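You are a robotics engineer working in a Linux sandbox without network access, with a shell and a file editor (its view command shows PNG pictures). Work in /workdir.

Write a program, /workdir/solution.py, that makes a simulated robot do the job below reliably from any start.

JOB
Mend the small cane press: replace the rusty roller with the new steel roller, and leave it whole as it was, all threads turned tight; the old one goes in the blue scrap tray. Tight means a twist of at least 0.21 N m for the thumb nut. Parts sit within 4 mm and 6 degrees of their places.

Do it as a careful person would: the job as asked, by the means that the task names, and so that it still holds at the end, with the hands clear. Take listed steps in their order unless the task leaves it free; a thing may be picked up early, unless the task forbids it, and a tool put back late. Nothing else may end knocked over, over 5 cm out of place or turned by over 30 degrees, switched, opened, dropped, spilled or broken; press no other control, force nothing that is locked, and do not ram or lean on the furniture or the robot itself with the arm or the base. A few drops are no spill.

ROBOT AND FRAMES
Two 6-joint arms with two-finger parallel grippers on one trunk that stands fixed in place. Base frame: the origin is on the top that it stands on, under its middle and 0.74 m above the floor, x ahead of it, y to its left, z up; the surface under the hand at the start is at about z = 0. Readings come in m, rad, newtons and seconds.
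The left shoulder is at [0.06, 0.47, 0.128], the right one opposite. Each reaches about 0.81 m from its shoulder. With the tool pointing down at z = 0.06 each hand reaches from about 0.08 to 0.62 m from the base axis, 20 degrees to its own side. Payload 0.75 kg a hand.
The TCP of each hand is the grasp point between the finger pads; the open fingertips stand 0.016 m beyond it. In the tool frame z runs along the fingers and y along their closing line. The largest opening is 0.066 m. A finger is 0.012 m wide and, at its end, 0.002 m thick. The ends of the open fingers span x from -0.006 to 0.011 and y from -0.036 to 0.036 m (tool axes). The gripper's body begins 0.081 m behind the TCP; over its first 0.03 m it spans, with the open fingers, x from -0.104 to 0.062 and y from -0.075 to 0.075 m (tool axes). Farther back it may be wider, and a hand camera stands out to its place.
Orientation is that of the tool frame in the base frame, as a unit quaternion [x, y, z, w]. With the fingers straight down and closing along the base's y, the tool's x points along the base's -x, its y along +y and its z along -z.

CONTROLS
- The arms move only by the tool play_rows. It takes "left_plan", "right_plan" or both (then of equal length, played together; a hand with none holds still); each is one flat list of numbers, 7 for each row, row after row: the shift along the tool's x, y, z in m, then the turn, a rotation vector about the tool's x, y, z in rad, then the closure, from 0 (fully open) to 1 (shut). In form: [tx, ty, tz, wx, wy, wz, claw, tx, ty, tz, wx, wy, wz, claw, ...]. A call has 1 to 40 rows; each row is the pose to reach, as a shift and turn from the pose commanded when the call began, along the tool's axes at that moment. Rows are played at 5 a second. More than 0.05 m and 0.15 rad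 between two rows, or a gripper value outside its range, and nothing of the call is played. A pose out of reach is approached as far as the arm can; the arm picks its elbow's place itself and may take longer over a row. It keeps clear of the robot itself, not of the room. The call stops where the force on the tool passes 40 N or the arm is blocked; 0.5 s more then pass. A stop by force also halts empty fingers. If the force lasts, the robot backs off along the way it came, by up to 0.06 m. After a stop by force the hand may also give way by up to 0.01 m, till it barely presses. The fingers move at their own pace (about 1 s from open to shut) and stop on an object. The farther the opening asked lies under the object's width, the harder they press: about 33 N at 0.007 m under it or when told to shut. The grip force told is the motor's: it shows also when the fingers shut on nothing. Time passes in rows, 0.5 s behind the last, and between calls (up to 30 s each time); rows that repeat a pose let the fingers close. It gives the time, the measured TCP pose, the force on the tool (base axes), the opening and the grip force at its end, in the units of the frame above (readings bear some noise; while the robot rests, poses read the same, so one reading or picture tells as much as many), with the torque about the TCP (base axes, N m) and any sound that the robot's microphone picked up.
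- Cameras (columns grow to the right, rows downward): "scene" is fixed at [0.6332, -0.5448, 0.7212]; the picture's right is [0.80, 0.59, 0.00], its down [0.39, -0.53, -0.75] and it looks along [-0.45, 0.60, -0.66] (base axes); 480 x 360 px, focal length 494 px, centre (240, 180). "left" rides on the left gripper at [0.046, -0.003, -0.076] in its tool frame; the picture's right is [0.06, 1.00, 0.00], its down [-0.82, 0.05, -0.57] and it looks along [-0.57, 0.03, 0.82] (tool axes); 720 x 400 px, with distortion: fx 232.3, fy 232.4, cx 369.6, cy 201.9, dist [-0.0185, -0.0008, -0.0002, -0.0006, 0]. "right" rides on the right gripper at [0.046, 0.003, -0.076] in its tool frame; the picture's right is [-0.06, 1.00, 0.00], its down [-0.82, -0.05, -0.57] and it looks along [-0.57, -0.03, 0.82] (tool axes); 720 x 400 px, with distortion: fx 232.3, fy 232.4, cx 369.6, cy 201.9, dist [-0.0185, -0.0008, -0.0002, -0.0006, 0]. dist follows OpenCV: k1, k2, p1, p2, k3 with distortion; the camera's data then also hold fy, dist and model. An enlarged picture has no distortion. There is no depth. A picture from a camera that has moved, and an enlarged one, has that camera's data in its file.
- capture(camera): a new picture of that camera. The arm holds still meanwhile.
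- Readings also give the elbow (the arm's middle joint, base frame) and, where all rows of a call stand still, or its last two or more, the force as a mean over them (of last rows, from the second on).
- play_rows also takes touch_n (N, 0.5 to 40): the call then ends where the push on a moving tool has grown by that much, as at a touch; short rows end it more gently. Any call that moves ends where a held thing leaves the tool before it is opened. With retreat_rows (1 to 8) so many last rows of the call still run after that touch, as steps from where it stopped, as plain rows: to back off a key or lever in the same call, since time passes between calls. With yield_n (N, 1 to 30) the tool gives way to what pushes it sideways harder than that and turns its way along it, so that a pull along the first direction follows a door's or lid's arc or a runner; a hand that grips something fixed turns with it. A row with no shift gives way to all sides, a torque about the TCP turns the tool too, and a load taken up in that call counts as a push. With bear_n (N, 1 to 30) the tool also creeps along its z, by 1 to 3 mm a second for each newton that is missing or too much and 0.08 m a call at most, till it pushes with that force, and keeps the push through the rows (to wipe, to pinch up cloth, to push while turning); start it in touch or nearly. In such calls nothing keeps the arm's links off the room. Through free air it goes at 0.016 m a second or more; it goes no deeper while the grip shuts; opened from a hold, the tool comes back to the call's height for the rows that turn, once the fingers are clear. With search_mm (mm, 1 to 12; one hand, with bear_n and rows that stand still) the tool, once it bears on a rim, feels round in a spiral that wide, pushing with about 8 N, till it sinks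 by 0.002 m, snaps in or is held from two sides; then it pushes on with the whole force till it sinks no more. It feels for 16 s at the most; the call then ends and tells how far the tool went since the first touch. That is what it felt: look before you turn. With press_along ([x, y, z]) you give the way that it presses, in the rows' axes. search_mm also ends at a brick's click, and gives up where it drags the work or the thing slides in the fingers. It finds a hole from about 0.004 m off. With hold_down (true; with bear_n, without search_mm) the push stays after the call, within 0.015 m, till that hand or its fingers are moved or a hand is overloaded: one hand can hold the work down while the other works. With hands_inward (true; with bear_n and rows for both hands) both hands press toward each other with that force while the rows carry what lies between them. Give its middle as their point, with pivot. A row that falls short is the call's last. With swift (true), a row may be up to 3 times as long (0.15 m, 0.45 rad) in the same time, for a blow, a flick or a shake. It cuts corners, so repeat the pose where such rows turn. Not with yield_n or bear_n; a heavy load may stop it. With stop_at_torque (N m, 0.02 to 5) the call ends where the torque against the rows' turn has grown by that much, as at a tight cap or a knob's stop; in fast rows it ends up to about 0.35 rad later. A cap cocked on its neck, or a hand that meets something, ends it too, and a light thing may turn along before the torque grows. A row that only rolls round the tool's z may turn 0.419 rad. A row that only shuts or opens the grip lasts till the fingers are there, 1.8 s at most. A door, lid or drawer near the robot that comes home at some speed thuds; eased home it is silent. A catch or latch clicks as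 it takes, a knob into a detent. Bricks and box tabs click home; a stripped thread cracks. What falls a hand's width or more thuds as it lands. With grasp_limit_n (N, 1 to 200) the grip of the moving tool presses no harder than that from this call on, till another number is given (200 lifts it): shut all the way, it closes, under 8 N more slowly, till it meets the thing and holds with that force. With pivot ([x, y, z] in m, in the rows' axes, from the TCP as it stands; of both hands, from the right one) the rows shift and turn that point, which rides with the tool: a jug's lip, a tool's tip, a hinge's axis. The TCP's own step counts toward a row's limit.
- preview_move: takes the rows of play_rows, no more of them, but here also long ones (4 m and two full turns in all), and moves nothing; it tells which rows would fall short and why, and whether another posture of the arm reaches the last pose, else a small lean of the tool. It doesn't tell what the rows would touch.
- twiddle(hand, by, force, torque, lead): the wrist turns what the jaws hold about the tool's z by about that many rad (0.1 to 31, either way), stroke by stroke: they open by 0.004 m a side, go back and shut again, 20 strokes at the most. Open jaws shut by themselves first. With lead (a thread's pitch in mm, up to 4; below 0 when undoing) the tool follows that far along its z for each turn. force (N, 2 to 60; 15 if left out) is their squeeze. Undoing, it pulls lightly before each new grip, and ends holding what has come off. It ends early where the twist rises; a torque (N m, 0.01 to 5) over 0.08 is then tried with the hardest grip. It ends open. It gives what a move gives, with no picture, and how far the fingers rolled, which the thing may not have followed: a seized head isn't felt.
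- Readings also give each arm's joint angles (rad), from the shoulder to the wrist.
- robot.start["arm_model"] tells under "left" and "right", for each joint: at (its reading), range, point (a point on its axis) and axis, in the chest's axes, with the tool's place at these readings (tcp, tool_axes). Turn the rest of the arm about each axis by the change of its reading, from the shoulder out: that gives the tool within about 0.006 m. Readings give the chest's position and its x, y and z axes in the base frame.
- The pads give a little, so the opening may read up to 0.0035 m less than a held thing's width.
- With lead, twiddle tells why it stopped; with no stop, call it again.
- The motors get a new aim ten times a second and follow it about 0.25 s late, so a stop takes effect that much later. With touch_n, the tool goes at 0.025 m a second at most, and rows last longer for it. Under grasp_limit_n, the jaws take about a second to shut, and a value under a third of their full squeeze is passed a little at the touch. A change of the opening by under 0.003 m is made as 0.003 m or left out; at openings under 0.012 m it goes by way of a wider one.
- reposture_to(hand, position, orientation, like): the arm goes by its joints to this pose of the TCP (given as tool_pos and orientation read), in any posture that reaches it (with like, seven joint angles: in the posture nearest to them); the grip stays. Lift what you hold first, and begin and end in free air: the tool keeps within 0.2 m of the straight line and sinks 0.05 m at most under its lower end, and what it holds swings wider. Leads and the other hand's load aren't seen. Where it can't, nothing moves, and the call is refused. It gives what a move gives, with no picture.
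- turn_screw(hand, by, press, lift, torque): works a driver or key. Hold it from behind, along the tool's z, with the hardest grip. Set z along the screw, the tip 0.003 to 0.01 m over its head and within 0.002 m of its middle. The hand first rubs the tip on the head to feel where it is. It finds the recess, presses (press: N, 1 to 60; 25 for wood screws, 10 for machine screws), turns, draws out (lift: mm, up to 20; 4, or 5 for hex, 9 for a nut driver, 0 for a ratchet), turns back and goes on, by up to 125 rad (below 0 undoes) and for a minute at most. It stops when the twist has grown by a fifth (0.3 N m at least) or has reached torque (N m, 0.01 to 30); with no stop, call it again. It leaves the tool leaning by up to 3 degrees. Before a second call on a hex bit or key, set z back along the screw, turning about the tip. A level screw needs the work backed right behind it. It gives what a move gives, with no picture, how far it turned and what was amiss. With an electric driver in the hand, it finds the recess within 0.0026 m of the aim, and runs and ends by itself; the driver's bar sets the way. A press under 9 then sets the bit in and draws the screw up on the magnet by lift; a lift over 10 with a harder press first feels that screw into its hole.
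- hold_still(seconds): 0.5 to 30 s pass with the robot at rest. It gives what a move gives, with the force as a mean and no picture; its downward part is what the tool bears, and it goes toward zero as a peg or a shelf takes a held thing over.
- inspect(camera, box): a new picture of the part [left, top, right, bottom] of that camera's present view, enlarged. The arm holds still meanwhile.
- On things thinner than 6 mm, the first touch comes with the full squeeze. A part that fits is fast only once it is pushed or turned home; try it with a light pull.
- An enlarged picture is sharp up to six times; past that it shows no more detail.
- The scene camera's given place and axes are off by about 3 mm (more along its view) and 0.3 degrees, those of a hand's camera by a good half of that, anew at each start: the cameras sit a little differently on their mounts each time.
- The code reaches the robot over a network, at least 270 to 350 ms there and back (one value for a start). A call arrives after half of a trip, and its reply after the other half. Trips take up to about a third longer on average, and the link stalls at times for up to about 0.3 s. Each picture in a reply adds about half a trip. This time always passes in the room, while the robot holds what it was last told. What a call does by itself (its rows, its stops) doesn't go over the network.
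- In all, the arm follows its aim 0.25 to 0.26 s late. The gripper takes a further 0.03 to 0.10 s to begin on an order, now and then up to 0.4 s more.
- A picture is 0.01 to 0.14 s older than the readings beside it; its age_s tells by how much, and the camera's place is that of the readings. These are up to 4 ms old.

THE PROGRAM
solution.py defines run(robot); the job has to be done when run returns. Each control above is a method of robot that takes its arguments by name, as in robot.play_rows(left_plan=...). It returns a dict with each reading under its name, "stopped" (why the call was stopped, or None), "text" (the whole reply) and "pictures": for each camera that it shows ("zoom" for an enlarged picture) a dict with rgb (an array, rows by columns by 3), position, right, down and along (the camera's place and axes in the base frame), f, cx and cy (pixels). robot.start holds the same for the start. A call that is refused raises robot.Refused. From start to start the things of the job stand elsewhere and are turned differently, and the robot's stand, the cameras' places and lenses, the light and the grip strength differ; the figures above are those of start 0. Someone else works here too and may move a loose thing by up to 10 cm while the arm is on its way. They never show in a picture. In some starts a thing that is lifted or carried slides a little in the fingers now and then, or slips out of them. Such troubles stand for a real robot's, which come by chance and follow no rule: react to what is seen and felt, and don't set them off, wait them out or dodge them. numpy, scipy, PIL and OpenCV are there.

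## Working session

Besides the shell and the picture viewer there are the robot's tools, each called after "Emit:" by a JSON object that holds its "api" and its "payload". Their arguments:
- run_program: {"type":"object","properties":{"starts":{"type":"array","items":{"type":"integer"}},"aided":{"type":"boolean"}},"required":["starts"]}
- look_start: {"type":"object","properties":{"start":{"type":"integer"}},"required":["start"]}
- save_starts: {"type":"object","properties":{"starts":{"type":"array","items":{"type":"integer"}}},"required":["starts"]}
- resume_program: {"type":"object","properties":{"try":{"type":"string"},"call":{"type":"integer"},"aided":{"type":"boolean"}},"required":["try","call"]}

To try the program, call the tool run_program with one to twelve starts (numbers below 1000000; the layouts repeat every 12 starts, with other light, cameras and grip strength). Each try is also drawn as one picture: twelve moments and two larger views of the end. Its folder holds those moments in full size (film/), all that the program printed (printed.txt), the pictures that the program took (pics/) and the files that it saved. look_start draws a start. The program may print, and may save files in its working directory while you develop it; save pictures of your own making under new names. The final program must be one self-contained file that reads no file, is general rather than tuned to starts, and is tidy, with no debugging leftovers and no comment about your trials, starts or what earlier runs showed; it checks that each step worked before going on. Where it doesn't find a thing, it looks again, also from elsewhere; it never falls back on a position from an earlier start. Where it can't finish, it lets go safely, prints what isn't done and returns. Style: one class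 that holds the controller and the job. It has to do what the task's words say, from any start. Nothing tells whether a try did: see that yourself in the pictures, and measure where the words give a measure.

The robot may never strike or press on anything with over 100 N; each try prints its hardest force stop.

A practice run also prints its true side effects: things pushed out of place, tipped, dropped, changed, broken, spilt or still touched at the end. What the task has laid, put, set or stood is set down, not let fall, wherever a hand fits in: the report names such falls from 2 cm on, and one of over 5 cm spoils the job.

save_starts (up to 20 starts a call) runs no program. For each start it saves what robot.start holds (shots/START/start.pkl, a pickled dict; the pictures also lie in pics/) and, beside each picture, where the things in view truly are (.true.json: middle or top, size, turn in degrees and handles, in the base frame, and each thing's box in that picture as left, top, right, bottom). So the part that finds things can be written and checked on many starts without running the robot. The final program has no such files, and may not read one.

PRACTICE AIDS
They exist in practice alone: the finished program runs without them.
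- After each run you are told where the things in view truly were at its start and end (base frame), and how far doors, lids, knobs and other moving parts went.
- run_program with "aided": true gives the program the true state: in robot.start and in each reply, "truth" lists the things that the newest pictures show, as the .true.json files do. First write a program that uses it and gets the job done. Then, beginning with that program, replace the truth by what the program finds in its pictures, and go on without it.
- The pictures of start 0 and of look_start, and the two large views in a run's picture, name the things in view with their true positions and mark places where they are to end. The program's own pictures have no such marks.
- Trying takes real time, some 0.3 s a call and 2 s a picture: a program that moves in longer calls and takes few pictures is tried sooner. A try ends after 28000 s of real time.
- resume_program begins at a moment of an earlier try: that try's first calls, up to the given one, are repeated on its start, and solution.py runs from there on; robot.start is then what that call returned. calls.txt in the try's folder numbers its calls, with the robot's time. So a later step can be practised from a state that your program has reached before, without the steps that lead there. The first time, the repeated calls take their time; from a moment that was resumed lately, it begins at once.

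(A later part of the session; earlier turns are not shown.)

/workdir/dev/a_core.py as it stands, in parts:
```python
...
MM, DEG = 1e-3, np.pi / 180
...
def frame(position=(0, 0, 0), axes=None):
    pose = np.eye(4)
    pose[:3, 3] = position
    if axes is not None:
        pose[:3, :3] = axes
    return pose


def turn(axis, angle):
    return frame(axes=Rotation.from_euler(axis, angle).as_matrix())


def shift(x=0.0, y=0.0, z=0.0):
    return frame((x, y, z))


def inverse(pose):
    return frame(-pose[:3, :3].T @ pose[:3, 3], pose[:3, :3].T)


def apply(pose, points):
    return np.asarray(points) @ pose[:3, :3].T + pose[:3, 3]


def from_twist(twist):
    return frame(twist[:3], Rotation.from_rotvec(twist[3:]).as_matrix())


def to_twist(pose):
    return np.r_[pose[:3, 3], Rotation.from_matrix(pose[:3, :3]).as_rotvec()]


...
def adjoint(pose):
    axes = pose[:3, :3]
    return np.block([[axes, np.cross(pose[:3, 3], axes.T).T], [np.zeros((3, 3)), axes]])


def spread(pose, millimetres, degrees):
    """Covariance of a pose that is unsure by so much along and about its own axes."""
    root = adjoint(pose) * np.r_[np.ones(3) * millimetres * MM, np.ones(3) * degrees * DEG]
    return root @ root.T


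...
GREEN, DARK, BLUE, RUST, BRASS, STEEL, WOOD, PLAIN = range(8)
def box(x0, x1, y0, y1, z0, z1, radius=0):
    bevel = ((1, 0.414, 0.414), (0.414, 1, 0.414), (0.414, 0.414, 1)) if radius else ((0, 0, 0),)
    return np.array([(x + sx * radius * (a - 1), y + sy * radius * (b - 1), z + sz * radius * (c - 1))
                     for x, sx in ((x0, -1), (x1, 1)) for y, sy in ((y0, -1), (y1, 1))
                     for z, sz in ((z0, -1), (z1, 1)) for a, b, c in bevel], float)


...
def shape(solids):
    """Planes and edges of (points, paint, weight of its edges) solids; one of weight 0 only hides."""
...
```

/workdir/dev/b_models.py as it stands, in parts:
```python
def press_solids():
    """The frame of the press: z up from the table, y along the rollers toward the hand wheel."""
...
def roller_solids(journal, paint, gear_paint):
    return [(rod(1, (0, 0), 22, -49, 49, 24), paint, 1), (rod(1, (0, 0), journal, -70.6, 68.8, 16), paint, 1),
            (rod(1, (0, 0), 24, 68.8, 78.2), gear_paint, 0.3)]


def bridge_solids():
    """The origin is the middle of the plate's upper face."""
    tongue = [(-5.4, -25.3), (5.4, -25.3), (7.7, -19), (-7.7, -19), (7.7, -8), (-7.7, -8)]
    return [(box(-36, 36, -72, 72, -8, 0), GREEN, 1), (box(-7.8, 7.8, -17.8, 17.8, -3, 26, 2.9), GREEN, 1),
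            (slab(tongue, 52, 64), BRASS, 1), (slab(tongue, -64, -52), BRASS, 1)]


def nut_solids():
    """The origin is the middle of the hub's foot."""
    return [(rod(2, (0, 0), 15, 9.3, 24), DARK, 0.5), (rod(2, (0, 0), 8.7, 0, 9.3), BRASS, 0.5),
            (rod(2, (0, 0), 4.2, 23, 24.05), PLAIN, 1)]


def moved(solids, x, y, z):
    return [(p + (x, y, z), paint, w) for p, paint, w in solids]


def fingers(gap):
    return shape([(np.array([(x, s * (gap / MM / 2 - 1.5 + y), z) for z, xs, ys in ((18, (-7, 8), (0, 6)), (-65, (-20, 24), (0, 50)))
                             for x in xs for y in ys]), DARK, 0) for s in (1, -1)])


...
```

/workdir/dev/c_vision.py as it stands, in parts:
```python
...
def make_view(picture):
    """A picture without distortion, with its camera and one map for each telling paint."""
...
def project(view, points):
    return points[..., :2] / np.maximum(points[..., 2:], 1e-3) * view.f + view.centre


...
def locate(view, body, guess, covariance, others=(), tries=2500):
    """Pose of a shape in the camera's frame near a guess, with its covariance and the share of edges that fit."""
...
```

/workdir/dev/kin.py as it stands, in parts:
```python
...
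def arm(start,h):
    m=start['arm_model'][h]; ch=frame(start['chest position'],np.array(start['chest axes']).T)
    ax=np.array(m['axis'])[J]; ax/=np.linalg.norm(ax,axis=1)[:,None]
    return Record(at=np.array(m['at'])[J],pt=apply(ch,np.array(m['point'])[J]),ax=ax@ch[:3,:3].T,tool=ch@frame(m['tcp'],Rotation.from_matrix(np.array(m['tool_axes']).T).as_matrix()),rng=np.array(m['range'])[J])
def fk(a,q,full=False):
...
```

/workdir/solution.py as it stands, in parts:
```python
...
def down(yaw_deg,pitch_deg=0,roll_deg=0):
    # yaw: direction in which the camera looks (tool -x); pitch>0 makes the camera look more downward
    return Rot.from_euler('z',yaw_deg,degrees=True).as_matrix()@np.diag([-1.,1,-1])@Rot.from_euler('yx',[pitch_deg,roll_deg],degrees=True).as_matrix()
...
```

View /workdir/pics/m.png

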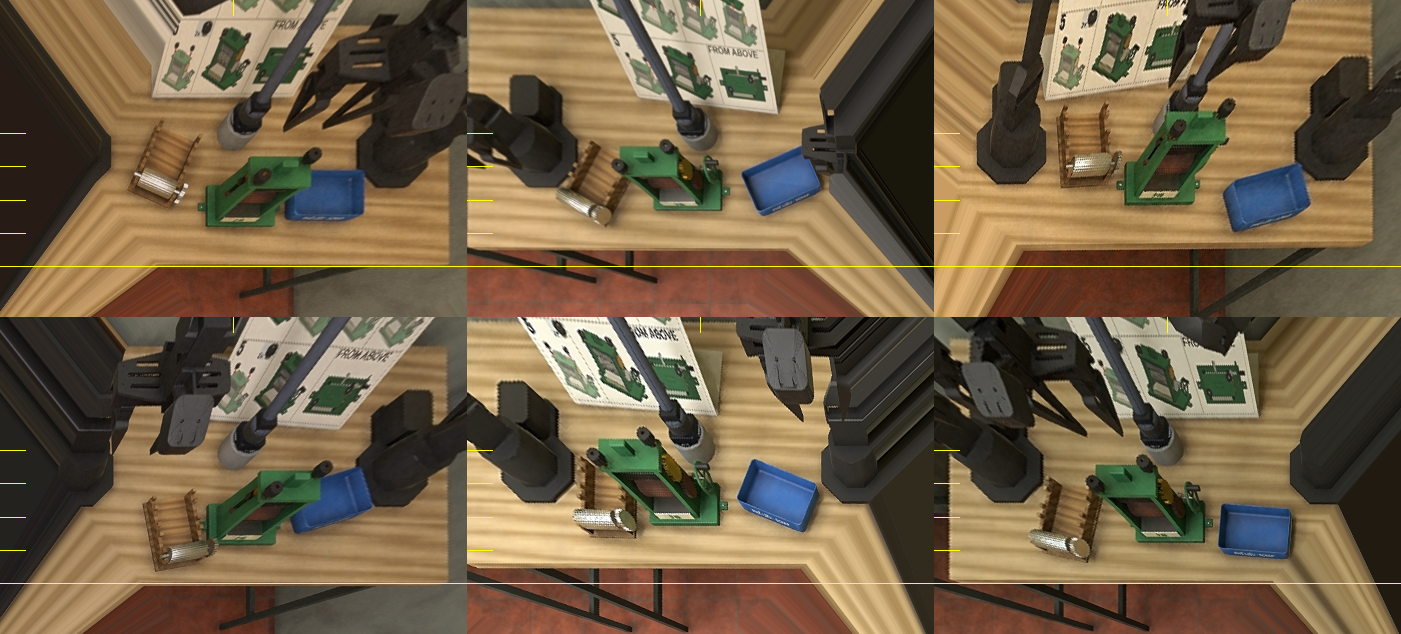

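```bash
cd /workdir
cat > dev/d_arm.py <<'EOF'

# ---------------------------------------------------------------- the arms

HANDS = ("left", "right")
JOINTS = [0, 1, 3, 4, 5, 6]
OPENING = 0.066
DEAD_BAND = np.array([4, 15, 9, 3, 4, 4]) * 1e-3


def hand_pose(position, facing, lean=0.0):
    """Fingers down with the camera looking toward facing; a lean makes it look more steeply down."""
    return frame(position) @ turn("z", facing) @ frame(axes=np.diag([-1.0, 1, -1])) @ turn("y", lean)


def between(a, b, share):
    return a @ from_twist(to_twist(inverse(a) @ b) * share)


def make_arm(start, hand):
    model = start["arm_model"][hand]
    chest = frame(start["chest position"], np.array(start["chest axes"]).T)
    axes = np.array(model["axis"])[JOINTS] @ chest[:3, :3].T
    tool = chest @ frame(model["tcp"], Rotation.from_matrix(np.array(model["tool_axes"]).T).as_matrix())
    arm = Record(at=np.array(model["at"])[JOINTS], points=apply(chest, np.array(model["point"])[JOINTS]), tool=tool,
                 axes=axes / np.linalg.norm(axes, axis=1)[:, None], limits=np.array(model["range"])[JOINTS],
                 slack=np.zeros(6), band=DEAD_BAND.copy(), claw=0.0, seen=None, held=None, mounts=[])
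    size = error_basis(arm, arm.at, np.eye(4), 0).shape[1]
    arm.errors, arm.doubt = np.zeros(size), np.eye(size)
    return arm


def chain(arm, angles):
    """Pose of the tool, pose of each joint, and the twist that each joint gives for one rad."""
    pose, joints, twists = np.eye(4), [], []
    for point, axis, turned in zip(arm.points, arm.axes, Rotation.from_rotvec(arm.axes * (angles - arm.at)[:, None]).as_matrix()):
        joints.append(pose @ frame(point))
        twists.append(np.r_[np.cross(joints[-1][:3, 3], pose[:3, :3] @ axis), pose[:3, :3] @ axis])
        pose = pose @ frame(point - turned @ point, turned)
    return pose @ arm.tool, joints, np.array(twists).T


def solve_joints(arm, pose, angles):
    """Joint angles near the given ones that reach a pose, and whether they do so within their ranges."""
    for _ in range(30):
        tool, _, twists = chain(arm, angles)
        miss, rows = to_twist(inverse(tool) @ pose), adjoint(inverse(tool)) @ twists
        if np.abs(miss).max() < 2e-5:
            return angles, bool(((angles > arm.limits[:, 0] + 0.04) & (angles < arm.limits[:, 1] - 0.04)).all())
        step = np.linalg.solve(rows.T @ rows + 1e-5 * np.eye(6), rows.T @ miss)
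        angles = angles + step / max(1, np.abs(step).max() / 0.5)
    return angles, False


def error_basis(arm, angles, mount, load):
    """How each unknown fault of the arm, at one standard deviation, twists the hand's camera in its own frame."""
    tool, joints, twists = chain(arm, angles)
    sag = twists.T @ np.r_[0, 0, -load, np.cross(tool[:3, 3], (0, 0, -load))]
    columns = [np.diag([0.012, 0.012, 0.002, 0.002, 0.002, 0.02]), twists * [0.02, 0.01, 0.01, 0.03, 0.03, 0.03],
               twists * sag * 0.005] + [adjoint(joint) * np.repeat((0.0007, 0.003), 3) for joint in joints]
    return np.hstack([adjoint(inverse(tool @ mount)) @ np.hstack(columns), np.diag(np.repeat((0.0017, 0.003), 3))])

EOF
python3 - <<'EOF'
s=open('/workdir/dev/b_models.py').read()
a=s.index('def fingers')
s=s[:a]+'''def rest_solids():
    """The origin is under its middle; x points to the notch of the new roller."""
    solids = [(box(-105, 105, -68, 68, 0, 5), WOOD, 1)]
    for rail in ((53, 63), (-63, -53)):
        solids += [(box(-100, 100, *rail, 5, 30), WOOD, 1)]
        solids += [(box(notch + 9 * s, notch + 20 * s, *rail, 30, 41), WOOD, 1) for notch in (-78, 0, 78) for s in (1, -1)]
    return solids


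def tray_solids():
    arc = np.linspace(0, np.pi / 2, 4)
    return [(np.array([(sx * (55 - inset + 10 * np.cos(a)), sy * (90 - inset + 10 * np.sin(a)), z) for inset, z in ((4, 0), (0, 35))
                       for sx in (1, -1) for sy in (1, -1) for a in arc]), BLUE, 1)]


def fingers(gap):
    """The two fingers in the tool's frame."""
    wedge = ((14.8, (-1.9, 8.1), (0, 1.6)), (-35, (-20, 17.7), (5, 24.7)))
    root = ((-35, (-23, 24), (5, 26)), (-62, (-31, 28), (5, 28)))
    return shape([(np.array([(x, side * (gap / MM / 2 + y), z) for z, xs, ys in part for x in xs for y in ys]), DARK, weight)
                  for side in (1, -1) for part, weight in ((wedge, 1), (root, 0))])


PARTS = {"new roller": roller_solids(6, STEEL, STEEL), "rusty roller": roller_solids(6, RUST, RUST),
         "top roller": roller_solids(8, DARK, BRASS), "bridge": bridge_solids(), "right nut": nut_solids(),
         "left nut": nut_solids(), "rest": rest_solids(), "tray": tray_solids()}
SEATS = {"new roller": (0, 0, 66), "rusty roller": (0, 0, 66), "top roller": (0, 0, 116), "bridge": (0, 0, 150),
         "right nut": (24, -58, 150), "left nut": (-24, 58, 150)}


def press_with(names):
    return shape(press_solids() + [solid for name in names for solid in moved(PARTS[name], *SEATS[name])])

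'''
open('/workdir/dev/b_models.py','w').write(s)
EOF
cat > dev/e_ctl.py <<'EOF'

# ---------------------------------------------------------------- the controller and the job

class PressMender:
    def __init__(self, robot):
        self.robot, self.reading = robot, robot.start
        self.arms = {hand: make_arm(robot.start, hand) for hand in HANDS}
        self.things = {name: Record(shape=shape(solids), pose=None) for name, solids in PARTS.items()}
        self.press, self.fitted = None, set(SEATS) - {"new roller"}
        self.scene_error = np.eye(4)
        for hand, arm in self.arms.items():
            arm.mounts.append(to_twist(inverse(self.read_tool(hand)) @ make_view(robot.start["pictures"][hand]).pose))
            arm.to_tool = inverse(self.mount(hand))

    # ------------------------------------------------------------ readings and where the hands truly are

    def call(self, control, **arguments):
        self.reading = {**self.reading, **getattr(self.robot, control)(**arguments)}
        return self.reading

    def read_tool(self, hand):
        return frame(self.reading[hand + "_tool_pos"], Rotation.from_quat(self.reading[hand + "_orientation"]).as_matrix())

    def gap(self, hand):
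        return self.reading[hand + "_finger_gap"]

    def mount(self, hand):
        return from_twist(np.mean(self.arms[hand].mounts, 0))

    def read_camera(self, hand):
        """A picture taken since the last move tells the pose more finely than the joints do."""
        arm = self.arms[hand]
        return self.read_tool(hand) @ self.mount(hand) if arm.seen is None else arm.seen

    def joints(self, hand):
        angles = np.array(self.reading[hand + "_joint angles"])[JOINTS]
        return solve_joints(self.arms[hand], self.read_camera(hand) @ inverse(self.mount(hand)), angles)[0]

    def basis(self, hand, angles):
        arm = self.arms[hand]
        return error_basis(arm, angles, self.mount(hand), WEIGHTS.get(arm.held, 0))

    def camera(self, hand):
        return self.read_camera(hand) @ from_twist(self.basis(hand, self.joints(hand)) @ self.arms[hand].errors)

    def camera_doubt(self, hand):
        basis = self.basis(hand, self.joints(hand))
        return basis @ self.arms[hand].doubt @ basis.T + spread(np.eye(4), 0.4, 0.1)

    def tool(self, hand):
        return self.camera(hand) @ self.arms[hand].to_tool

    def aim(self, hand, pose, angles):
        """Joint angles at which the tool truly has a pose, and whether it is within reach."""
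        arm, mount = self.arms[hand], self.mount(hand)
        for _ in range(2):
            error = from_twist(self.basis(hand, angles) @ arm.errors)
            angles, reached = solve_joints(arm, pose @ inverse(mount @ error @ arm.to_tool), angles)
        return angles, reached

    # ------------------------------------------------------------ moving

    def play(self, hand, poses, hold=1, **options):
        """Takes the tool through true poses, leading each joint by its dead band the way that it goes."""
        arm = self.arms[hand]
        start = angles = self.joints(hand)
        origin, slack, rows = inverse(chain(arm, start + arm.slack)[0]), arm.slack, []
        turning, way = start, np.zeros(6)
        for pose in poses:
            angles, reached = self.aim(hand, pose, angles)
            if not reached:
                raise RuntimeError(f"the {hand} hand cannot reach {pose[:3, 3].round(3)}")
            going = np.abs(angles - turning) > 0.0008
            way, turning = np.where(going, np.sign(angles - turning), way), np.where(going, angles, turning)
            slack = np.where(way != 0, way * arm.band, slack)
            rows.append([*to_twist(origin @ chain(arm, angles + slack)[0]), arm.claw])
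        before = self.read_tool(hand)
        reply = self.call("play_rows", **{hand + "_plan": np.ravel(rows + rows[-1:] * hold).tolist()}, **options)
        arm.seen = None
        ended = self.joints(hand)
        if reply["stopped"] or "out of reach" in reply["text"]:
            arm.slack = np.zeros(6)
        else:
            lead = angles + slack - ended
            arm.slack = np.where(way * (ended - start) > 0.002, way * arm.band, np.clip(lead, -arm.band, arm.band))
            arm.slack = np.where(np.abs(ended - start) > 0.02, slack, arm.slack)
        trace("play", hand, len(poses), "miss", twist_text(to_twist(inverse(poses[-1]) @ self.tool(hand))), "q", ((ended - angles) * 1e3).round(),
              "F", reply[hand + "_wrist_force"], reply["stopped"] or "")
        return reply

    def move(self, hand, pose, pace=0.03, hold=1, **options):
        """A straight move of pace metres a row at most."""
        while True:
            start = self.tool(hand)
            twist = to_twist(inverse(start) @ pose)
            count = int(np.ceil(max(np.linalg.norm(twist[:3]) / pace, np.linalg.norm(twist[3:]) / min(4 * pace, 0.11), 1)))
            shares = np.arange(1, min(count, 40 - hold) + 1) / count
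            reply = self.play(hand, [between(start, pose, share) for share in shares], hold, **options)
            if shares[-1] == 1 or reply["stopped"]:
                return reply

    def miss(self, hand, pose):
        twist = to_twist(inverse(pose) @ self.tool(hand))
        return np.linalg.norm(twist[:3]), np.linalg.norm(twist[3:])

    def settle(self, hand, pose, within=0.001, tries=5):
        """Corrects the tool's pose in free air till the friction of the joints leaves it close."""
        for _ in range(tries):
            distance, angle = self.miss(hand, pose)
            if distance < within and angle < within * 9:
                break
            self.move(hand, pose, 0.01, hold=2)

    def set_fingers(self, hand, opening, **options):
        arm = self.arms[hand]
        arm.claw = float(np.clip(1 - opening / OPENING, 0, 1))
        self.call("play_rows", **{hand + "_plan": [0, 0, 0, 0, 0, 0, arm.claw] * 3}, **options)
        arm.seen = None

    # ------------------------------------------------------------ looking

    def look(self, camera, points):
        """An enlarged picture that holds the given points; its pose is where the camera truly is."""
        whole = self.robot.start["pictures"][camera]
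        size = np.array(whole["rgb"].shape[1::-1])
        pose = self.camera(camera) if camera in HANDS else make_view(whole).pose @ self.scene_error
        lens = Record(f=whole["f"], centre=np.array([whole["cx"], whole["cy"]]))
        pixels = np.clip(project(lens, apply(inverse(pose), points)), 0, size)
        half = size / 2 * np.clip(((np.ptp(pixels, axis=0) + 24) / size).max(), 1 / 6, 0.9)
        middle = np.clip((pixels.min(0) + pixels.max(0)) / 2, half, size - half)
        window = np.r_[middle - half, middle + half].round().astype(int).tolist()
        view = make_view(self.call("inspect", camera=camera, box=window)["pictures"]["zoom"])
        if camera in HANDS:
            arm = self.arms[camera]
            if arm.seen is None:
                arm.mounts.append(to_twist(inverse(self.read_tool(camera)) @ view.pose))
            arm.seen = view.pose
            view.pose, view.doubt = self.camera(camera), self.camera_doubt(camera)
        else:
            view.pose, view.doubt = view.pose @ self.scene_error, spread(np.eye(4), 2, 0.15)
        return view

    def hiding(self, view, *left_out):
        """What may stand before other things in a picture, as shapes with their poses in the camera's frame."""
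        scene = [(fingers(self.gap(hand)), self.tool(hand)) for hand in HANDS]
        scene += [(thing.shape, self.place(name)) for name, thing in self.things.items()
                  if name not in left_out and name not in self.fitted and thing.pose is not None]
        if "press" not in left_out:
            scene.append((press_with(self.fitted), self.press))
        return [(body, inverse(view.pose) @ pose) for body, pose in scene]

    def place(self, name):
        holder = [hand for hand, arm in self.arms.items() if arm.held == name]
        return self.tool(holder[0]) @ self.things[name].pose if holder else self.things[name].pose

    def find_fingers(self, hand):
        """Measures where the camera sits on the hand."""
        arm, body = self.arms[hand], fingers(self.gap(hand))
        view = self.look(hand, apply(self.tool(hand), [(x, y, z) for x, z in ((12, 0.02 / MM), (-12, -10)) for y in (-42, 42)] * np.array(MM)))
        found = locate(view, body, arm.to_tool, spread(np.eye(4), 1.7, 0.17))
        snap("fingers", view, found)
        if found is None or found.fit < 0.5:
            return False
        trace("fingers", hand, twist_text(to_twist(inverse(arm.to_tool) @ found.pose)), found.fit)
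        arm.to_tool = found.pose
        return True

    def check_press(self, hand, view=None):
        """Learns the arm's faults from where the press appears to the hand's camera."""
        arm, body = self.arms[hand], press_with(self.fitted)
        view = view or self.look(hand, apply(self.press, body.corners))
        guess = inverse(view.pose) @ self.press
        found = locate(view, body, guess, 2 * view.doubt + spread(np.eye(4), 0.7, 0.2), self.hiding(view, "press"))
        snap("press", view, found)
        if found is None or found.fit < 0.5 or found.length < 300:
            trace("press not found", found and (found.fit, found.length))
            return False
        basis, surprise = self.basis(hand, self.joints(hand)), to_twist(guess @ inverse(found.pose))
        noise = found.covariance / 6 + spread(np.eye(4), 0.15, 0.04)
        gain = arm.doubt @ basis.T @ np.linalg.inv(basis @ arm.doubt @ basis.T + noise)
        arm.errors, arm.doubt = arm.errors + gain @ surprise, arm.doubt - gain @ basis @ arm.doubt
        view.pose, view.doubt = self.camera(hand), self.camera_doubt(hand)
        trace("press", hand, "fit %.2f len %d" % (found.fit, found.length), "surprise at tool", twist_text(adjoint(inverse(arm.to_tool)) @ surprise))
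        return True

WEIGHTS = {"new roller": 3, "rusty roller": 3, "top roller": 3, "bridge": 1}
EOF
cat > dev/z_debug.py <<'EOF'

import pickle, os
np.set_printoptions(precision=2, suppress=True, linewidth=200)
_n = [0, 0]
_log = open("trace.txt", "w")
def trace(*a):
    print(f"[{_n[1]}]", *a, file=_log, flush=True)
def twist_text(x):
    return f"{(x[:3]*1000).round(1)} {np.degrees(x[3:]).round(1)}"
def snap(name, view, *found):
    im = np.asarray(view.rgb)[..., ::-1].copy()
    for f, col in zip(found, ((255, 0, 255), (0, 255, 255), (255, 255, 0))):
        if f is not None:
            for u in f.edges.pixels: cv2.circle(im, tuple(np.round(u * 16).astype(int)), 12, col, -1, cv2.LINE_AA, 4)
            name += "_%02d" % (f.fit * 100)
    _n[0] += 1
    cv2.imwrite(f"s{_n[1]:03d}_{_n[0]:03d}_{name.replace(' ', '')}.jpg", im)
_call = PressMender.call
def _counted(self, control, **k):
    _n[1] += 1
    r = _call(self, control, **k)
    if control not in ("play_rows", "inspect"): trace(control, k, [l for l in r["text"].split("\n") if not l.startswith(("left_", "right_", "chest", "time_s"))])
    if control == "inspect": pickle.dump({a: b for a, b in r.items() if a != "pictures"}, open(f"r{_n[1]:03d}.pkl", "wb"))
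    return r
PressMender.call = _counted
def truth(self, name):
    out = [t for t in self.reading.get("truth", []) if t["name"] == name]
    return [(t["centre"], t["yaw"], t["tilt"]) for t in out]
EOF
cat > dev/x_exp.py <<'EOF'
def run(robot):
    m = PressMender(robot)
    T = {t['name']: t for t in robot.start['truth']}
    m.press = shift(*T['press bridge']['centre'][:2]); P = m.press
    at = lambda x, y, z: apply(P, np.array([x, y, z]) * MM)
    home = {h: hand_pose((0.28, 0.3 * s, 0.27), -s * 45 * DEG) for h, s in (("left", 1), ("right", -1))}
    for h in HANDS: m.move(h, home[h]); m.find_fingers(h)
    for h, s in (("right", -1), ("left", 1)):
        for p, f in (((0, 90 * s, 250), 90), ((60, 80 * s, 225), 130), ((-20, 80 * s, 225), 50), ((0, 130 * s, 200), 90)):
            m.move(h, hand_pose(at(*p), -s * f * DEG)); m.check_press(h)
        name = h + " nut"; seat = np.array(SEATS[name], float)
        m.move(h, hand_pose(at(*seat + (0, 0, 60)), -s * 90 * DEG)); m.check_press(h)
        m.set_fingers(h, 0.048)
        G = hand_pose(at(*seat + (0, 0, 25)), -s * 90 * DEG)
        m.settle(h, shift(z=0.02) @ G); m.move(h, G, 0.008); m.settle(h, G); m.check_press(h); m.settle(h, G)
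        for i in range(4):
            r = m.call("twiddle", hand=h, by=-25, lead=-1.25); m.arms[h].seen = None; m.arms[h].slack[:] = 0
            trace("after", twist_text(to_twist(inverse(G) @ m.tool(h))), m.gap(h), r[h + "_finger_force"], r["stopped"])
            m.look("scene", [at(*seat + d) for d in (-30, 40)]); trace(truth(m, "thumb nut"))
            if r[h + "_finger_force"] > 3: break
        m.arms[h].claw = 1.0
        m.move(h, shift(z=0.03) @ m.tool(h), 0.01); m.look(h, [at(*seat + d) for d in (-50, 60)])
        m.look("scene", [at(*seat + d) for d in (-30, 60)]); trace(truth(m, "thumb nut"), m.gap(h), m.tool(h)[:3, 3] * 1000)
        m.fitted.discard(name)
        Q = hand_pose(at(120, 100 * s, 220), -s * 90 * DEG); m.move(h, Q)
        m.move(h, shift(z=-0.17) @ Q); m.move(h, shift(z=-0.197) @ Q, 0.005)
        m.set_fingers(h, 0.05); m.move(h, shift(z=-0.12) @ Q); m.look(h, [at(120 + d, 100 * s + d, 0) for d in (-40, 40)]); trace(truth(m, "thumb nut"))
        m.move(h, Q); m.move(h, home[h])
EOF
cat > dev/build.sh <<'EOF'
#!/bin/bash
cd /workdir/dev; cat a_core.py b_models.py c_vision.py d_arm.py e_ctl.py $(ls f_*.py 2>/dev/null) z_debug.py "$@" > ../solution.py; python3 -m py_compile ../solution.py
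EOF
chmod +x dev/build.sh; dev/build.sh x_exp.py
```

```text
(no output)
```

Emit:
{"api": "run_program", "payload": {"starts": [9], "aided": true}}

```text
start 9: the program ran to its end; ended at 482 s after 87 calls; force stops 2, the hardest at 41 N; side effects: none; picture: runs/007_start9/film.png
truly, at the start (base frame, m): new steel roller middle [0.222, -0.238, 0.036], turned 83.0 degrees; dark top roller middle [0.22, -0.047, 0.116], turned 90.0 degrees; press bridge middle [0.22, -0.05, 0.15], turned 90.0 degrees; thumb nut middle [0.244, -0.108, 0.162], turned 90.0 degrees; thumb nut middle [0.196, 0.008, 0.162], turned 90.0 degrees; rusty roller middle [0.22, -0.047, 0.066], turned 90.0 degrees; roller rest middle [0.144, -0.234, 0.021], turned 83.0 degrees; blue scrap tray middle [0.122, 0.238, 0.018], turned 89.0 degrees
truly, at the end (base frame, m): new steel roller middle [0.222, -0.238, 0.036], turned 83.0 degrees; dark top roller middle [0.22, -0.047, 0.116], turned 90.0 degrees; press bridge middle [0.221, -0.049, 0.15], turned 90.0 degrees; thumb nut middle [0.244, -0.108, 0.167], turned 27.0 degrees; thumb nut middle [0.196, 0.008, 0.163], turned -123.0 degrees; rusty roller middle [0.22, -0.047, 0.066], turned 90.0 degrees; blue scrap tray inside top [0.122, 0.238, 0.004], turned 89.0 degrees; roller rest middle [0.144, -0.234, 0.021], turned 83.0 degrees; blue scrap tray middle [0.122, 0.238, 0.018], turned 89.0 degrees
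```

```bash
cd /workdir; ls runs/007_start9 runs/007_start9/pics | head -100; cat runs/007_start9/trace.txt | cut -c1-400
```

```text
runs/007_start9:
calls.txt
film
film.png
pics
printed.txt
r002.pkl
r004.pkl
r006.pkl
r008.pkl
r010.pkl
r012.pkl
r014.pkl
r027.pkl
r034.pkl
r036.pkl
r038.pkl
r040.pkl
r042.pkl
r043.pkl
r049.pkl
r053.pkl
r055.pkl
r057.pkl
r059.pkl
r061.pkl
r074.pkl
r076.pkl
r078.pkl
r079.pkl
r085.pkl
s002_001_fingers_95.jpg
s004_002_fingers_93.jpg
s006_003_press_80.jpg
s008_004_press_78.jpg
s010_005_press_70.jpg
s012_006_press_78.jpg
s014_007_press_84.jpg
s027_008_press_77.jpg
s053_009_press_80.jpg
s055_010_press_78.jpg
s057_011_press_73.jpg
s059_012_press_81.jpg
s061_013_press_79.jpg
s074_014_press_75.jpg
solution.py
trace.txt

runs/007_start9/pics:
000_left.json
000_left.png
000_right.json
000_right.png
000_scene.json
000_scene.png
002_zoom.json
002_zoom.png
005_zoom.json
005_zoom.png
007_zoom.json
007_zoom.png
010_zoom.json
010_zoom.png
012_zoom.json
012_zoom.png
015_zoom.json
015_zoom.png
017_zoom.json
017_zoom.png
033_zoom.json
033_zoom.png
043_zoom.json
043_zoom.png
046_zoom.json
046_zoom.png
049_zoom.json
049_zoom.png
052_zoom.json
052_zoom.png
054_zoom.json
054_zoom.png
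055_zoom.json
055_zoom.png
061_zoom.json
061_zoom.png
066_zoom.json
066_zoom.png
068_zoom.json
068_zoom.png
070_zoom.json
070_zoom.png
072_zoom.json
072_zoom.png
074_zoom.json
074_zoom.png
088_zoom.json
088_zoom.png
091_zoom.json
091_zoom.png
093_zoom.json
[1] play left 8 miss [-1.8 -2.3  3. ] [0.2 0.7 0. ] q [ 8. 12. -1.  1.  1.  8.] F [-6.7, 6.1, -6.6] 
[2] fingers left [-1.3 -1.7  3.3] [0.2 0.  0.1] 0.9568181818181818
[3] play right 8 miss [0.6 0.6 2. ] [ 0.1 -0.2 -0.1] q [  3.  -5.  12.  -1. -10.   0.] F [7.2, 6.8, 7.1] 
[4] fingers right [-0.4  0.3  2.2] [-0.1  0.1 -0.2] 0.9327846653160008
[5] play right 8 miss [ 0.9 -1.9 -0.2] [0.3 0.2 0.1] q [-2.  0. -1. -6.  1. -1.] F [-3.7, -9.5, -7.3] 
[6] press right fit 0.81 len 1653 surprise at tool [-1.5  2.2 -2.6] [-0.8 -2.  -1.8]
[7] play right 7 miss [ 3.3 -1.3 -0.6] [-0.3  0.5  0.3] q [ -5.   6. -11.  -7.  12.  -1.] F [-7.0, -10.0, -4.1] 
[8] press right fit 0.79 len 1868 surprise at tool [0.6 0.  0.3] [ 0.1  0.2 -0. ]
[9] play right 13 miss [1.8 3.7 4.1] [-0.   0.2 -0.5] q [10.  1. 12.  2. -9.  0.] F [5.2, 12.4, 5.0] 
[10] press right fit 0.71 len 1405 surprise at tool [ 0.6  0.7 -0.4] [0.1 0.  0. ]
[11] play right 7 miss [-0.5 -0.7 -0.5] [ 0.1 -0.4  0.3] q [-2. -2.  1.  1. -6.  4.] F [4.3, 10.7, 2.3] 
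[12] press right fit 0.79 len 1818 surprise at tool [0.5 0.3 0.5] [ 0.  0. -0.]
[13] play right 3 miss [ 0.  -1.2 -2.4] [0.2 0.1 0.2] q [ -1.   2. -10.  -4.   8.   3.] F [-5.3, -11.1, -6.6] 
[14] press right fit 0.85 len 1553 surprise at tool [ 0.1 -0.4 -0.1] [ 0. -0. -0.]
[16] play right 2 miss [0.8 1.2 5. ] [-0.5  0.2 -0.6] q [ -1.   1.  15.   6. -10. -12.] F [6.4, 11.9, 4.0] 
[17] play right 1 miss [-0.1  0.  -1.6] [0.2 0.  0.3] q [ 1. -1. -4. -3.  4.  6.] F [-1.3, -0.4, -6.5] 
[18] play right 1 miss [ 0.2 -1.4 -0.5] [-0.1 -0.2  0.4] q [-5. -1. -1.  3. -2.  1.] F [0.4, 2.2, 3.8] 
[19] play right 1 miss [0.5 0.5 1. ] [ 0.2  0.3 -0.4] q [ 3.  1.  2. -5.  1. -3.] F [2.7, 3.0, 2.7] 
[20] play right 1 miss [ 0.6 -1.3 -1. ] [-0.1 -0.1  0.3] q [-4. -0. -3.  2.  3.  0.] F [1.4, 1.5, -5.0] 
[21] play right 3 miss [-0.1  0.7 -1.4] [ 0.2 -0.5  0.2] q [ 1. -7.  5.  1. -6.  4.] F [0.8, 1.9, 4.2] 
[22] play right 1 miss [-1.  -0.6 -1.2] [ 0.  -0.1 -0.1] q [-1.  2. -6.  1.  2. -3.] F [-6.1, -10.2, -4.4] 
[23] play right 1 miss [ 0.4 -1.8 -0.7] [0.3 0.2 0.3] q [-1.  1. -4. -7.  3.  6.] F [4.4, 8.2, 2.0] 
[24] play right 1 miss [-1.4  2.2 -0.6] [-0.5 -0.2 -0.3] q [ 1.  1. -3. 11.  3. -5.] F [3.6, 5.9, 1.3] 
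[25] play right 1 miss [ 1.9 -0.7  3.3] [0.2 0.4 0.4] q [-0. -0. 11. -7. -6.  7.] F [5.8, 11.9, 4.7] 
[26] play right 1 miss [-0.6 -0.5 -1.9] [ 0.3 -0.2  0. ] q [ 1. -2. -4. -2.  0.  1.] F [0.1, 0.4, -5.7] 
[27] press right fit 0.78 len 1415 surprise at tool [ 0.2 -0.3  0.2] [ 0. -0.  0.]
[28] play right 1 miss [1.  1.2 1.5] [-0.3  0.   0.1] q [-1. -2.  8.  5. -3. -1.] F [5.0, 10.5, 2.6] 
[29] play right 1 miss [ 0.3 -1.  -1.6] [ 0.2  0.  -0.3] q [-1. -1. -4. -3.  4. -6.] F [-4.1, -7.5, -3.9] 
[30] play right 1 miss [-0.5  1.2  0.6] [-0.1 -0.2 -0.3] q [ 2. -2.  5.  3. -6. -3.] F [2.5, 2.3, 5.5] 
[31] play right 1 miss [ 0.5 -1.5 -2.3] [0.2 0.2 0.4] q [-2.  1. -9. -4. 10.  6.] F [-4.2, -5.9, -1.1] 
[32] play right 1 miss [-1.2  2.7  1.5] [-0.3 -0.2 -0.4] q [ 4.  0.  5.  6. -5. -4.] F [5.3, 10.4, 3.1] 
[33] twiddle {'hand': 'right', 'by': -25, 'lead': -1.25} ['fingers rolled: -7.854', 'strokes: 6']
[33] after [ 0.7 -0.8  7. ] [   0.9    0.7 -135.8] 0.066 0.0 None
[34] [([0.244, -0.108, 0.164], 167.0, 0), ([0.196, 0.008, 0.162], 90.0, 0)]
[35] twiddle {'hand': 'right', 'by': -25, 'lead': -1.25} ['fingers rolled: -6.126', 'strokes: 4']
[35] after [ 0.7 -2.2  9.4] [   1.1    1.8 -150.7] 0.0658 0.0 None
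[36] [([0.244, -0.108, 0.165], 156.0, 0), ([0.196, 0.008, 0.162], 90.0, 0)]
[37] twiddle {'hand': 'right', 'by': -25, 'lead': -1.25} ['fingers rolled: -6.981', 'strokes: 6']
[37] after [ 0.5 -0.5  8.4] [   0.4    1.2 -128.7] 0.0449 0.0 None
[38] [([0.244, -0.108, 0.166], -165.0, 0), ([0.196, 0.008, 0.162], 90.0, 0)]
[39] twiddle {'hand': 'right', 'by': -25, 'lead': -1.25} ['fingers rolled: -3.264', 'strokes: 4']
[39] after [ 0.5 -0.9  2. ] [  -0.2    1.3 -105.3] 0.066 0.0 None
[40] [([0.244, -0.108, 0.167], 20.0, 0), ([0.196, 0.008, 0.162], 90.0, 0)]
[41] play right 3 miss [-0.9 -0.7 11.7] [-0.7 -0.9 -0.1] q [  0.  15.  19.   4. -14.  -1.] F [-6.0, -11.2, -31.8] 
[43] [([0.244, -0.108, 0.167], 30.0, 0), ([0.196, 0.008, 0.162], 90.0, 0)] 0.0288 [ 243.27 -107.63  191.26]
[44] play right 17 miss [-37.4  80.7  17.4] [ -0.7   0.7 -89.6] q [  211.   -49.   127.    -3.   -64. -1352.] F [-0.8, -1.7, -3.5] stopped in row 3 (right hand): the held thing left the tool; the commanded pose is now the measured one
[45] play right 15 miss [-0.5  1.8  4. ] [-0.6  0.1  0.1] q [ 1.  9.  1.  7. -1.  1.] F [-4.7, -2.6, 1.5] 
[46] play right 5 miss [ 0.9 -1.8 -1. ] [ 0.3  0.2 -0.1] q [-2. -1. -3. -7.  3. -0.] F [1.9, 3.4, 4.6] 
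[48] play right 3 miss [ 0.9  2.6 -0.6] [-0.5 -0.1 -0. ] q [-0. -5.  6.  8.  4. -3.] F [-0.5, 1.1, -6.1] 
[49] [([0.244, -0.108, 0.167], 27.0, 0), ([0.196, 0.008, 0.162], 90.0, 0)]
[50] play right 4 miss [-1.4 -0.9  5.2] [-0.1  0.3 -0.2] q [ 2.  9.  4. -3. -8. -1.] F [-4.7, -6.3, -6.1] 
[51] play right 8 miss [ 2.9 -1.6 -5.7] [-0.3 -1.1 -0.1] q [-12. -18.  -2.   7.   2. -13.] F [7.4, 6.0, 4.6] 
[52] play left 9 miss [-0.7  2.5  2.8] [-0.7  0.7 -0.2] q [  2.  12.  -9. -16.   5.   2.] F [-5.4, 16.4, -9.3] 
[53] press left fit 0.80 len 1336 surprise at tool [-1.8  0.1  0.2] [-1.   0.5 -0.5]
[54] play left 7 miss [ 1.4 -1.   1.2] [ 0.4  0.1 -0.2] q [-2. -1.  5.  1.  3.  2.] F [-8.8, 13.7, -6.4] 
[55] press left fit 0.79 len 1518 surprise at tool [-0.7  1.4  0.1] [-0.2 -0.1  0. ]
[56] play left 13 miss [ 1.3 -1.7  3.5] [-0.5  0.5  0.4] q [ 7.  6.  3. -5.  3. -0.] F [6.4, -17.1, 6.7] 
[57] press left fit 0.74 len 1270 surprise at tool [0.5 0.2 0.2] [-0.1 -0.1 -0.1]
[58] play left 7 miss [-0.8 -0.5 -0.3] [ 0.1 -0.3  0. ] q [ 0. -1.  1.  4. -4.  0.] F [5.1, -14.3, 4.6] 
[59] press left fit 0.82 len 1501 surprise at tool [ 0.5 -0.  -0.8] [ 0.   0.1 -0.1]
[60] play left 3 miss [-2.5 -1.  -0.7] [-0.3 -0.2  0. ] q [  5.   6. -13.  -5.   2.   4.] F [-5.2, 17.0, -8.5] 
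[61] press left fit 0.79 len 1447 surprise at tool [-0.   0.1  0.5] [ 0.  -0.1 -0. ]
[63] play left 2 miss [1.9 1.4 4. ] [0.1 0.1 0.1] q [ -4.  -5.  22.   1. -14.  -5.] F [4.7, -15.9, 3.9] 
[64] play left 1 miss [-0.2 -1.  -4.9] [-0.1 -0.2  0. ] q [  3.  -2. -13.  -1.  12.   2.] F [-4.4, 16.3, -8.2] 
[65] play left 1 miss [0.2 0.1 3. ] [0.  0.  0.1] q [ -0.  -1.  12.   0. -11.  -1.] F [1.0, -5.1, 5.4] 
[66] play left 1 miss [ 0.8  1.8 -2.6] [ 0.1 -0.1 -0.3] q [-5. -1. -8.  2.  8.  0.] F [-4.8, 16.7, -7.7] 
[67] play left 1 miss [ 0.1  0.1 -0.8] [-0.1  0.  -0.3] q [ 1. -1. -2. -2.  2.  5.] F [1.5, -2.8, 4.8] 
[68] play left 3 miss [-0.5 -2.2  3.9] [ 0.1  0.1 -0.1] q [  4.   1.  11.   1. -10.   5.] F [5.4, -17.2, 4.0] 
[69] play left 1 miss [ 0.6  0.5 -1.6] [ 0.1  0.3 -0.1] q [-2.  2. -9.  0. 11. -0.] F [-1.9, 3.5, -6.6] 
[70] play left 1 miss [-0.2  0.1  2.2] [ 0.1 -0.1  0.2] q [-1.  0.  6.  2. -8. -4.] F [6.5, -17.0, 3.7] 
[71] play left 1 miss [ 0.2  0.2 -1.7] [-0.1  0.2  0.2] q [ 1.  1. -8. -3.  9. -2.] F [-0.4, 0.7, -5.8] 
[72] play left 1 miss [-0.7 -1.5  1.5] [ 0.1 -0.4  0.1] q [  2.  -4.  11.   4. -13.   0.] F [5.4, -16.1, 4.5] 
[73] play left 1 miss [ 0.6 -0.4 -0.7] [-0.1  0.  -0.1] q [ 1. -3.  3. -2. -1.  3.] F [-4.5, 10.7, -4.0] 
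[74] press left fit 0.76 len 1368 surprise at tool [-0.1  0.1  0.3] [ 0.  -0.1 -0. ]
[75] twiddle {'hand': 'left', 'by': -25, 'lead': -1.25} ['fingers rolled: -3.211', 'strokes: 6', 'stopped: the arm has no room for the strokes']
[75] after [ 0.4 -1.  -7.1] [   0.1   -0.5 -174.1] 0.03 16.1 the arm has no room for the strokes
[76] [([0.244, -0.108, 0.167], 27.0, 0), ([0.196, 0.008, 0.163], -100.0, 0)]
[77] play left 4 miss [-0.2 -0.2 27.6] [-1.2 -3.1 -0.7] q [  0.  41.  27.  -1. -10.  11.] F [-5.6, 18.8, -33.4] 
[79] [([0.244, -0.108, 0.167], 27.0, 0), ([0.196, 0.008, 0.163], -100.0, 0)] 0.0298 [196.2    8.32 184.72]
[80] play left 28 miss [ -35.3 -122.3   20.3] [  -2.7    0.4 -150. ] q [ 258. -106.  246.  -13. -107. 2874.] F [-0.9, 4.6, -2.1] stopped in row 5 (left hand): the held thing left the tool; the commanded pose is now the measured one
[81] play left 24 miss [ -30.8  -92.6 -115.3] [  1.5  -2.6 -85.5] q [ 187. -172. -103.    9.  231. 1681.] F [-2.2, 6.2, -2.7] stopped in row 12 (left hand): the force on the tool passed its limit at 40 N (the readings are from after the stop); the commanded pose is now the measured one
[82] play left 39 miss [ 16.5 -49.  -73.2] [  3.6  -1.9 -24.9] q [  85. -100.  -83.   38.  124.  520.] F [-1.6, 4.6, -1.8] stopped in row 18 (left hand): the force on the tool passed its limit at 41 N (the readings are from after the stop); the commanded pose is now the measured one
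[84] play left 11 miss [ 0.3  1.  -2.8] [-0.2 -0.2 -0.5] q [-2. -4. -2. -0.  2.  7.] F [-1.5, 0.9, 2.1] 
[85] [([0.244, -0.108, 0.167], 27.0, 0), ([0.196, 0.008, 0.163], -123.0, 0)]
[86] play left 4 miss [ 2.  -0.2  3.6] [0.2 0.5 0.1] q [-1. -4. 20. -2. -5. -4.] F [-13.3, 16.7, -9.4] 
[87] play left 9 miss [ 1.  -3.  -0.7] [ 0.5 -0.6 -0.2] q [  3. -10.   7.  10.  -6.   8.] F [6.2, -6.5, 4.6] 
```

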